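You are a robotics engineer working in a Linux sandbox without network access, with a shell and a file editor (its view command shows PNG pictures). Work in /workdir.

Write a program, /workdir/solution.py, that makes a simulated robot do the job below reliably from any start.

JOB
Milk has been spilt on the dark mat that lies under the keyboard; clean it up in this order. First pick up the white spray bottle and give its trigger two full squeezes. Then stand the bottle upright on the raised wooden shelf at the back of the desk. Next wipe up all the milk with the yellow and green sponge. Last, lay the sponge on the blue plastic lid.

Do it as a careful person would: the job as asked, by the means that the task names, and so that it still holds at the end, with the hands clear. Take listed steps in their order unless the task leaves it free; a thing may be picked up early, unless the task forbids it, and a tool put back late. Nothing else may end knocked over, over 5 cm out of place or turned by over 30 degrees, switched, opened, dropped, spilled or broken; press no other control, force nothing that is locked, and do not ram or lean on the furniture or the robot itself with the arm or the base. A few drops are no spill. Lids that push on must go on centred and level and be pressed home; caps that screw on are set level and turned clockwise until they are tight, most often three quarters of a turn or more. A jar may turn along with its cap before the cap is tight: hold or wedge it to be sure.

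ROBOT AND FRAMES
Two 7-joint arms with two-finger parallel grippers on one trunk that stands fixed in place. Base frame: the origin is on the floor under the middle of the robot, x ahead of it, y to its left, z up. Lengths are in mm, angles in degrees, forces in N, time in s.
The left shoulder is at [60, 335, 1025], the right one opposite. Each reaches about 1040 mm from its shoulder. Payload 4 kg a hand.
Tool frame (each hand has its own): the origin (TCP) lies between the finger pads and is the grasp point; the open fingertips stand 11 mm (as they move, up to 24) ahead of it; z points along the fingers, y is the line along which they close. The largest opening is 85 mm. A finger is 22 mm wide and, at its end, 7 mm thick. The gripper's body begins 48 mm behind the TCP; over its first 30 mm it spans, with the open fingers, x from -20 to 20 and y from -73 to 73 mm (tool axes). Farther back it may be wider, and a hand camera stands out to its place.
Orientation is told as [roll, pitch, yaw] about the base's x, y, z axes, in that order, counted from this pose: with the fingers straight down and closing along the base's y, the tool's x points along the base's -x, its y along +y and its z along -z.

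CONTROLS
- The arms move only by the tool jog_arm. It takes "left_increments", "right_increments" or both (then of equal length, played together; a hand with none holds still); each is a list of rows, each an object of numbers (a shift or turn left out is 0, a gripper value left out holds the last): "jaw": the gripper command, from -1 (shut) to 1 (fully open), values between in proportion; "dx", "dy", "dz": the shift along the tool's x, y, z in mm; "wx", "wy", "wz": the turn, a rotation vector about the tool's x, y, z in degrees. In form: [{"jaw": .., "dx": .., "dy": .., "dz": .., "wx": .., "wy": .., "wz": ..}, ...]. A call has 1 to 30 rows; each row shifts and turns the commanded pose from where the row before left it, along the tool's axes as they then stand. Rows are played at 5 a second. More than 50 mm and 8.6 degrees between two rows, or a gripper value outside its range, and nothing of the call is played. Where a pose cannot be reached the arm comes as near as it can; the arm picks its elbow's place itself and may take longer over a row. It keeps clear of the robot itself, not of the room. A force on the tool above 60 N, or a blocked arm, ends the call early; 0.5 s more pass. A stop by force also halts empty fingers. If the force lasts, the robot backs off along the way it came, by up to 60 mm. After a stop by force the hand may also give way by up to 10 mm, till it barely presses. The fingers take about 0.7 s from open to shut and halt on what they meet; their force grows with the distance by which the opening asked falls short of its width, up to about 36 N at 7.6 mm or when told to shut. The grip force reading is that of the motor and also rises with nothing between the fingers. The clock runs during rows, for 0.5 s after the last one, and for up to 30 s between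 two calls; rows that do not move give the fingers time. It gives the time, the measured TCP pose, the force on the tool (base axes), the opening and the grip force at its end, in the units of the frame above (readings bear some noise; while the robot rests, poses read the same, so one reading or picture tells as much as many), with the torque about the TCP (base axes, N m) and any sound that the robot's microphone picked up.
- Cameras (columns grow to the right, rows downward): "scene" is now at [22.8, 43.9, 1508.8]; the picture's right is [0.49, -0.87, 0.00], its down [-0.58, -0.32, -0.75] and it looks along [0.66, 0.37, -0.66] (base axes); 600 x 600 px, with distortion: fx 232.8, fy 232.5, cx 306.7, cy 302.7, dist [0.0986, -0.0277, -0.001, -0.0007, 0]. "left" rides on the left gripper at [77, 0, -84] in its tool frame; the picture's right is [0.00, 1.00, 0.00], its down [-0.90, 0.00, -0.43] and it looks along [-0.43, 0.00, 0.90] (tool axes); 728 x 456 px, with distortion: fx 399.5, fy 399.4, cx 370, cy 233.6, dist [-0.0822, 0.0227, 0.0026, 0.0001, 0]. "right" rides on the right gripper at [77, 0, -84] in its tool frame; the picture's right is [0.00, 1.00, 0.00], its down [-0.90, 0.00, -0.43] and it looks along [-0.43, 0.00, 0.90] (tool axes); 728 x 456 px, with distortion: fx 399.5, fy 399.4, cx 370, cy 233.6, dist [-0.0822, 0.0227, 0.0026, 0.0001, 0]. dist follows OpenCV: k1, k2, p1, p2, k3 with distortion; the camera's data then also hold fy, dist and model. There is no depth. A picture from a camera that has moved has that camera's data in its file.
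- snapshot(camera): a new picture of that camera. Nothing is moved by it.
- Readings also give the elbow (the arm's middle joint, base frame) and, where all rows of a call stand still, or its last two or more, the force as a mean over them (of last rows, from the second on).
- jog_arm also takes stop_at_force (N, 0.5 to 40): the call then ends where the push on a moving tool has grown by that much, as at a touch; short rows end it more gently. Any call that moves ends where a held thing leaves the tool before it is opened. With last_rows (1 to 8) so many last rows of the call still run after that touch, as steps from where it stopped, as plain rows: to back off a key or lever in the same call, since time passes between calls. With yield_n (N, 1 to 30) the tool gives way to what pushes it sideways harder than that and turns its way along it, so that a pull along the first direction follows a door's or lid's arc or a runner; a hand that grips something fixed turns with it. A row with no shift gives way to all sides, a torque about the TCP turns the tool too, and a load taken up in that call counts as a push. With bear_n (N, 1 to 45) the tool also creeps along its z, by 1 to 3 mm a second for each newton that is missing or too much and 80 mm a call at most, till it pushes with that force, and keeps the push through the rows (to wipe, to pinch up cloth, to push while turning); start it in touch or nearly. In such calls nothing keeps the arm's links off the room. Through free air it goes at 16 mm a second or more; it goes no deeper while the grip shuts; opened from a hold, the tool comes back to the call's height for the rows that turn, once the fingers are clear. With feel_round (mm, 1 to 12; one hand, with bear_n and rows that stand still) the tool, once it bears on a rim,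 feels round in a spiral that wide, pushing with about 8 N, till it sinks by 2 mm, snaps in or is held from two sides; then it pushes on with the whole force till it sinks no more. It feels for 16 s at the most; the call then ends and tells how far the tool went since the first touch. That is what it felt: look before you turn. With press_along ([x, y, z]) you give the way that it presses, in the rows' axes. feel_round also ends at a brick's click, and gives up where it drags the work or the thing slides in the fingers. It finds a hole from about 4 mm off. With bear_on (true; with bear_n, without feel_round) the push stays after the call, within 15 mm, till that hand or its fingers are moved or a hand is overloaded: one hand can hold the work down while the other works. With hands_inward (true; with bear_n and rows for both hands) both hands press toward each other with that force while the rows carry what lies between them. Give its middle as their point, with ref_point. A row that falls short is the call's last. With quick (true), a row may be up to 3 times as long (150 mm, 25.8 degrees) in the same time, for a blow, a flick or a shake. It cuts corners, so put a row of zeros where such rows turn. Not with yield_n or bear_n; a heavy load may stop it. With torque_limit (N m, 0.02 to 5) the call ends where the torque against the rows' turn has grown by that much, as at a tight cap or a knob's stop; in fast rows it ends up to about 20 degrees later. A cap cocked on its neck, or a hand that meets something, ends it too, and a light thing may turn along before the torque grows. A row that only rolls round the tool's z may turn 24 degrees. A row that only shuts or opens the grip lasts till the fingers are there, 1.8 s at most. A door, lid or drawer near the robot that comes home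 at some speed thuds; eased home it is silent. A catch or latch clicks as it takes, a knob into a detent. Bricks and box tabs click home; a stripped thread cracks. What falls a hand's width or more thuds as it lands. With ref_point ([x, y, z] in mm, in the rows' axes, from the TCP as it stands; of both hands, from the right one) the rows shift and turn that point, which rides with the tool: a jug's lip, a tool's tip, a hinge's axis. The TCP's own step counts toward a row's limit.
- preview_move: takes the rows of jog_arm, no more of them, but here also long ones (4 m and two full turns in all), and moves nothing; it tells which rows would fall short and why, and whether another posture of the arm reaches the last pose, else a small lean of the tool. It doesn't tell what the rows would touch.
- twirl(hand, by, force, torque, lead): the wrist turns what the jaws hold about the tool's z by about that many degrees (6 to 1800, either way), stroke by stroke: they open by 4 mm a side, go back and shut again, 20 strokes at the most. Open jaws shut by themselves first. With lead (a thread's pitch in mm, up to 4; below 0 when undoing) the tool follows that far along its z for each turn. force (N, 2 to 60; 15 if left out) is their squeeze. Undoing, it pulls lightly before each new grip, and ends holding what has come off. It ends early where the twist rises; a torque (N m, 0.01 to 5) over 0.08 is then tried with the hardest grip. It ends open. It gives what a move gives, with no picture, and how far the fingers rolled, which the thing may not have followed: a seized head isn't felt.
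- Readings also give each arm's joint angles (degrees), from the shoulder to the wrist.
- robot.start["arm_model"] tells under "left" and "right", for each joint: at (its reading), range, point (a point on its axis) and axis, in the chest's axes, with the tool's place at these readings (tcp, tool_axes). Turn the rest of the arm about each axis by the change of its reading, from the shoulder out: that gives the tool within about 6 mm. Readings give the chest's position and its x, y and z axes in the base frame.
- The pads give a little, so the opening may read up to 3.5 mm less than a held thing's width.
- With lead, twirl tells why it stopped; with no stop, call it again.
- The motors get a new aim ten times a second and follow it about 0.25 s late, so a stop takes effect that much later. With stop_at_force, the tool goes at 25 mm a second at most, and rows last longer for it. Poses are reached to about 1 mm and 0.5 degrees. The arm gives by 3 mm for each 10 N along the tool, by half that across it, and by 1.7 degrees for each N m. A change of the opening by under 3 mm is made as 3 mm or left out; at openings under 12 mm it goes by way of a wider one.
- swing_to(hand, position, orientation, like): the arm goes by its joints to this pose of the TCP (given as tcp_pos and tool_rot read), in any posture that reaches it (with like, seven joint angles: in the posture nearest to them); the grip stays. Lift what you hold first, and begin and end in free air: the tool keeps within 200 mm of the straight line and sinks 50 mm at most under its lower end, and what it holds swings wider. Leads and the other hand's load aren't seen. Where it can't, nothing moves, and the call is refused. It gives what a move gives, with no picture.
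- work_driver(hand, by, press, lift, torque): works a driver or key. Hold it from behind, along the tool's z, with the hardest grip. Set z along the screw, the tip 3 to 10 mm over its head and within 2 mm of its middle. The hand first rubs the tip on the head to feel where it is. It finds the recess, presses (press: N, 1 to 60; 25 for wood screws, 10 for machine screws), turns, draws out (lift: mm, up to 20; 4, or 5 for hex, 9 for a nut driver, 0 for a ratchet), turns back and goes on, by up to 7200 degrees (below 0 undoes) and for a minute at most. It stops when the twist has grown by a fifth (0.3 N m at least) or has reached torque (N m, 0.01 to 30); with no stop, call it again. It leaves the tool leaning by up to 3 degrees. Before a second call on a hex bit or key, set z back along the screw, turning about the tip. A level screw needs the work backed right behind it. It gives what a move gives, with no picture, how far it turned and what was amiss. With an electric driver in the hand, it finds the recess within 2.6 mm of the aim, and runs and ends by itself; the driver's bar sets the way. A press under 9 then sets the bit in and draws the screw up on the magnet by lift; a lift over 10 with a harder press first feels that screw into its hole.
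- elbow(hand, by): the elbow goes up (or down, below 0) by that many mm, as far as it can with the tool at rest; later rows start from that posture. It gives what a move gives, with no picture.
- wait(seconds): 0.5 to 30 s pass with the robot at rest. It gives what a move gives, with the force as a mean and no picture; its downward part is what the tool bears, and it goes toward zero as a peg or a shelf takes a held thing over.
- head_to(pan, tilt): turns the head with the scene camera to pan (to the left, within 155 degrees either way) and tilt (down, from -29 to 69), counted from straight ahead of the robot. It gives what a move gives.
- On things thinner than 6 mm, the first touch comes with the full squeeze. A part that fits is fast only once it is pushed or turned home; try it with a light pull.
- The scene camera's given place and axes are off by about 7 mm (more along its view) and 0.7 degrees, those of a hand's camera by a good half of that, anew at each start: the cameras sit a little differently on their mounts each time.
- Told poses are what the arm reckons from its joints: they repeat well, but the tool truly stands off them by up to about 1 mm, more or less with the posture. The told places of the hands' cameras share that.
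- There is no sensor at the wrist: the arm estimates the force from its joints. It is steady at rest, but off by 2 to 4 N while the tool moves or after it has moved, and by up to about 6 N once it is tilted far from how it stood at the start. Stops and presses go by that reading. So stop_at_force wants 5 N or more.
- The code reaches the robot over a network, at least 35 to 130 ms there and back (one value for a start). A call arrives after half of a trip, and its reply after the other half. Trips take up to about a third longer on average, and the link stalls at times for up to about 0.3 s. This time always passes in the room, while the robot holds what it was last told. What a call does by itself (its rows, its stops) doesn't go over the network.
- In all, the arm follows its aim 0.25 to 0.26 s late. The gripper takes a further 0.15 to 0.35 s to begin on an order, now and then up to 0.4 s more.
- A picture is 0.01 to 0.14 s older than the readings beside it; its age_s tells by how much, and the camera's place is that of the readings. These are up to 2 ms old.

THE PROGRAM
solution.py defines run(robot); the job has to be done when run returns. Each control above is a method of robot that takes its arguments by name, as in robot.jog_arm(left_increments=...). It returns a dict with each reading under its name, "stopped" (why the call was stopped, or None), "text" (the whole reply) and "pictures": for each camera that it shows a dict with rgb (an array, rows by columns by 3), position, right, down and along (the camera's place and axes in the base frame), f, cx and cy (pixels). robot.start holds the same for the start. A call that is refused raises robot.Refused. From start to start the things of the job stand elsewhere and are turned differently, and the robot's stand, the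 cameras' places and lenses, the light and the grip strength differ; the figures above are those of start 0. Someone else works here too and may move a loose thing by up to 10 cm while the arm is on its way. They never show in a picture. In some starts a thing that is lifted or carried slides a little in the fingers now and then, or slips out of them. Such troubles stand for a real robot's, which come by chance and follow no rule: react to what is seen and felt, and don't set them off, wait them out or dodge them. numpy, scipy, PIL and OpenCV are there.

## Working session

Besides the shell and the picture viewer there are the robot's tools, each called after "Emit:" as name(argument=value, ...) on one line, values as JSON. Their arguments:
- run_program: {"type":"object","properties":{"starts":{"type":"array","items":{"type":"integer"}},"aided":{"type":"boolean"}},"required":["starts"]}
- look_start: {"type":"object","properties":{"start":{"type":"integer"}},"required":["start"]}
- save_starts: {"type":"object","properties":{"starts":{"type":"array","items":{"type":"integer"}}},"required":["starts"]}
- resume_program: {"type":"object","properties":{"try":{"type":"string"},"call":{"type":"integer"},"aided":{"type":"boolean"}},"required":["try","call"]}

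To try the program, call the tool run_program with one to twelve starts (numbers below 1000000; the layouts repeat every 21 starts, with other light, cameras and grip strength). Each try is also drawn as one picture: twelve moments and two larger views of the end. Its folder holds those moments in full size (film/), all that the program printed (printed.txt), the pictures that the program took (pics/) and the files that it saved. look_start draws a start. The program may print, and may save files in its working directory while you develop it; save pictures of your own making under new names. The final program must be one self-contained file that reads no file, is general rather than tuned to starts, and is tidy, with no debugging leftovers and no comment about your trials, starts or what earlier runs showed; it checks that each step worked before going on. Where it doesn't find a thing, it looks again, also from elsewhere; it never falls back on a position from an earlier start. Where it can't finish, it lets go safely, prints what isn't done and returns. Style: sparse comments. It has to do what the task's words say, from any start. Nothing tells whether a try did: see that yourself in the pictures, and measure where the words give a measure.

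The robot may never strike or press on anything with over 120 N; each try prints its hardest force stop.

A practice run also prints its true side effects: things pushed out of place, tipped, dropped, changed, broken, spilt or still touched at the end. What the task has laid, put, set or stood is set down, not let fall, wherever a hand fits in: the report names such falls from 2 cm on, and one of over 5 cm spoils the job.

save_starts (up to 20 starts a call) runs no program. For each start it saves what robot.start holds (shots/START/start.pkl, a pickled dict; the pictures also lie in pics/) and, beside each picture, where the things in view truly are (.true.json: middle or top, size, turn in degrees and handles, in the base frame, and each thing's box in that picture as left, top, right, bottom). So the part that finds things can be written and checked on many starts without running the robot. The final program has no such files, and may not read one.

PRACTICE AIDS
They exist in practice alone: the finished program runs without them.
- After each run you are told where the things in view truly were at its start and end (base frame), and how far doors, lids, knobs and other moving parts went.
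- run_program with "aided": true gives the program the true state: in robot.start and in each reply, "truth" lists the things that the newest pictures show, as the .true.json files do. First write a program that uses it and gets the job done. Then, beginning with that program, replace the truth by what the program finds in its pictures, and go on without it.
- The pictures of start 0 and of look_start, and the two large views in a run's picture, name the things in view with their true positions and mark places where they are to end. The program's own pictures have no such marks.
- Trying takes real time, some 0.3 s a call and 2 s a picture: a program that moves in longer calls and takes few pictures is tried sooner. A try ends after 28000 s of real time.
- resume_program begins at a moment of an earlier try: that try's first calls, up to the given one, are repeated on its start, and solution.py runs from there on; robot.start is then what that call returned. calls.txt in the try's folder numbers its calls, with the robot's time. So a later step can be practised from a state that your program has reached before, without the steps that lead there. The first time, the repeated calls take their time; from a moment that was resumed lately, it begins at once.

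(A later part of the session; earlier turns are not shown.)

View /workdir/pics/m.png

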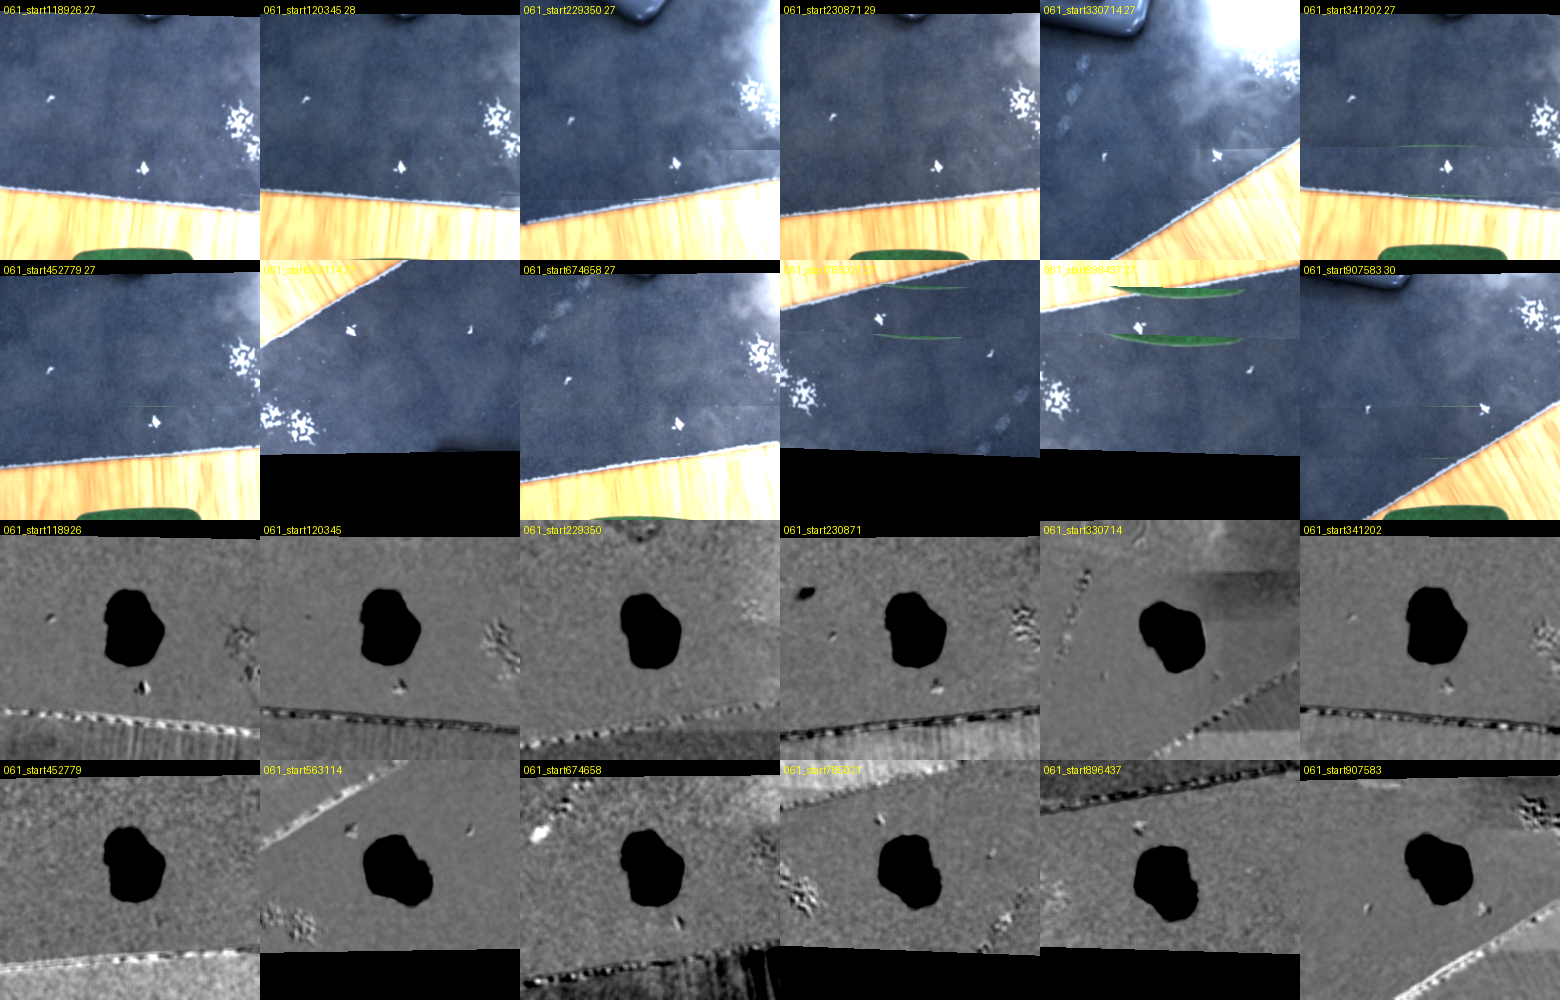

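View /workdir/pics/m2.png

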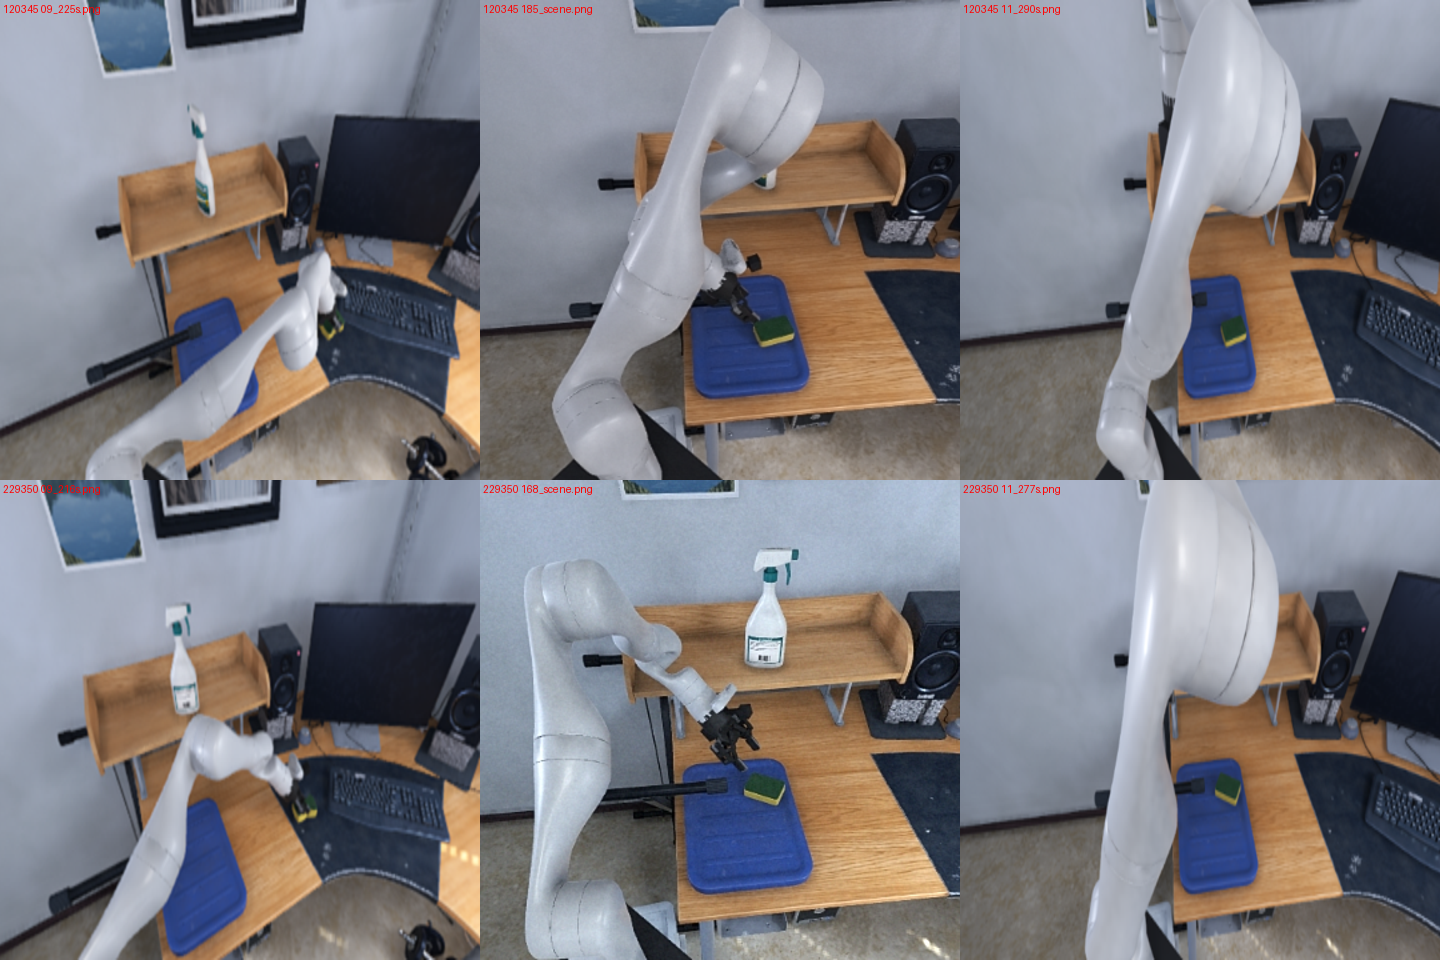

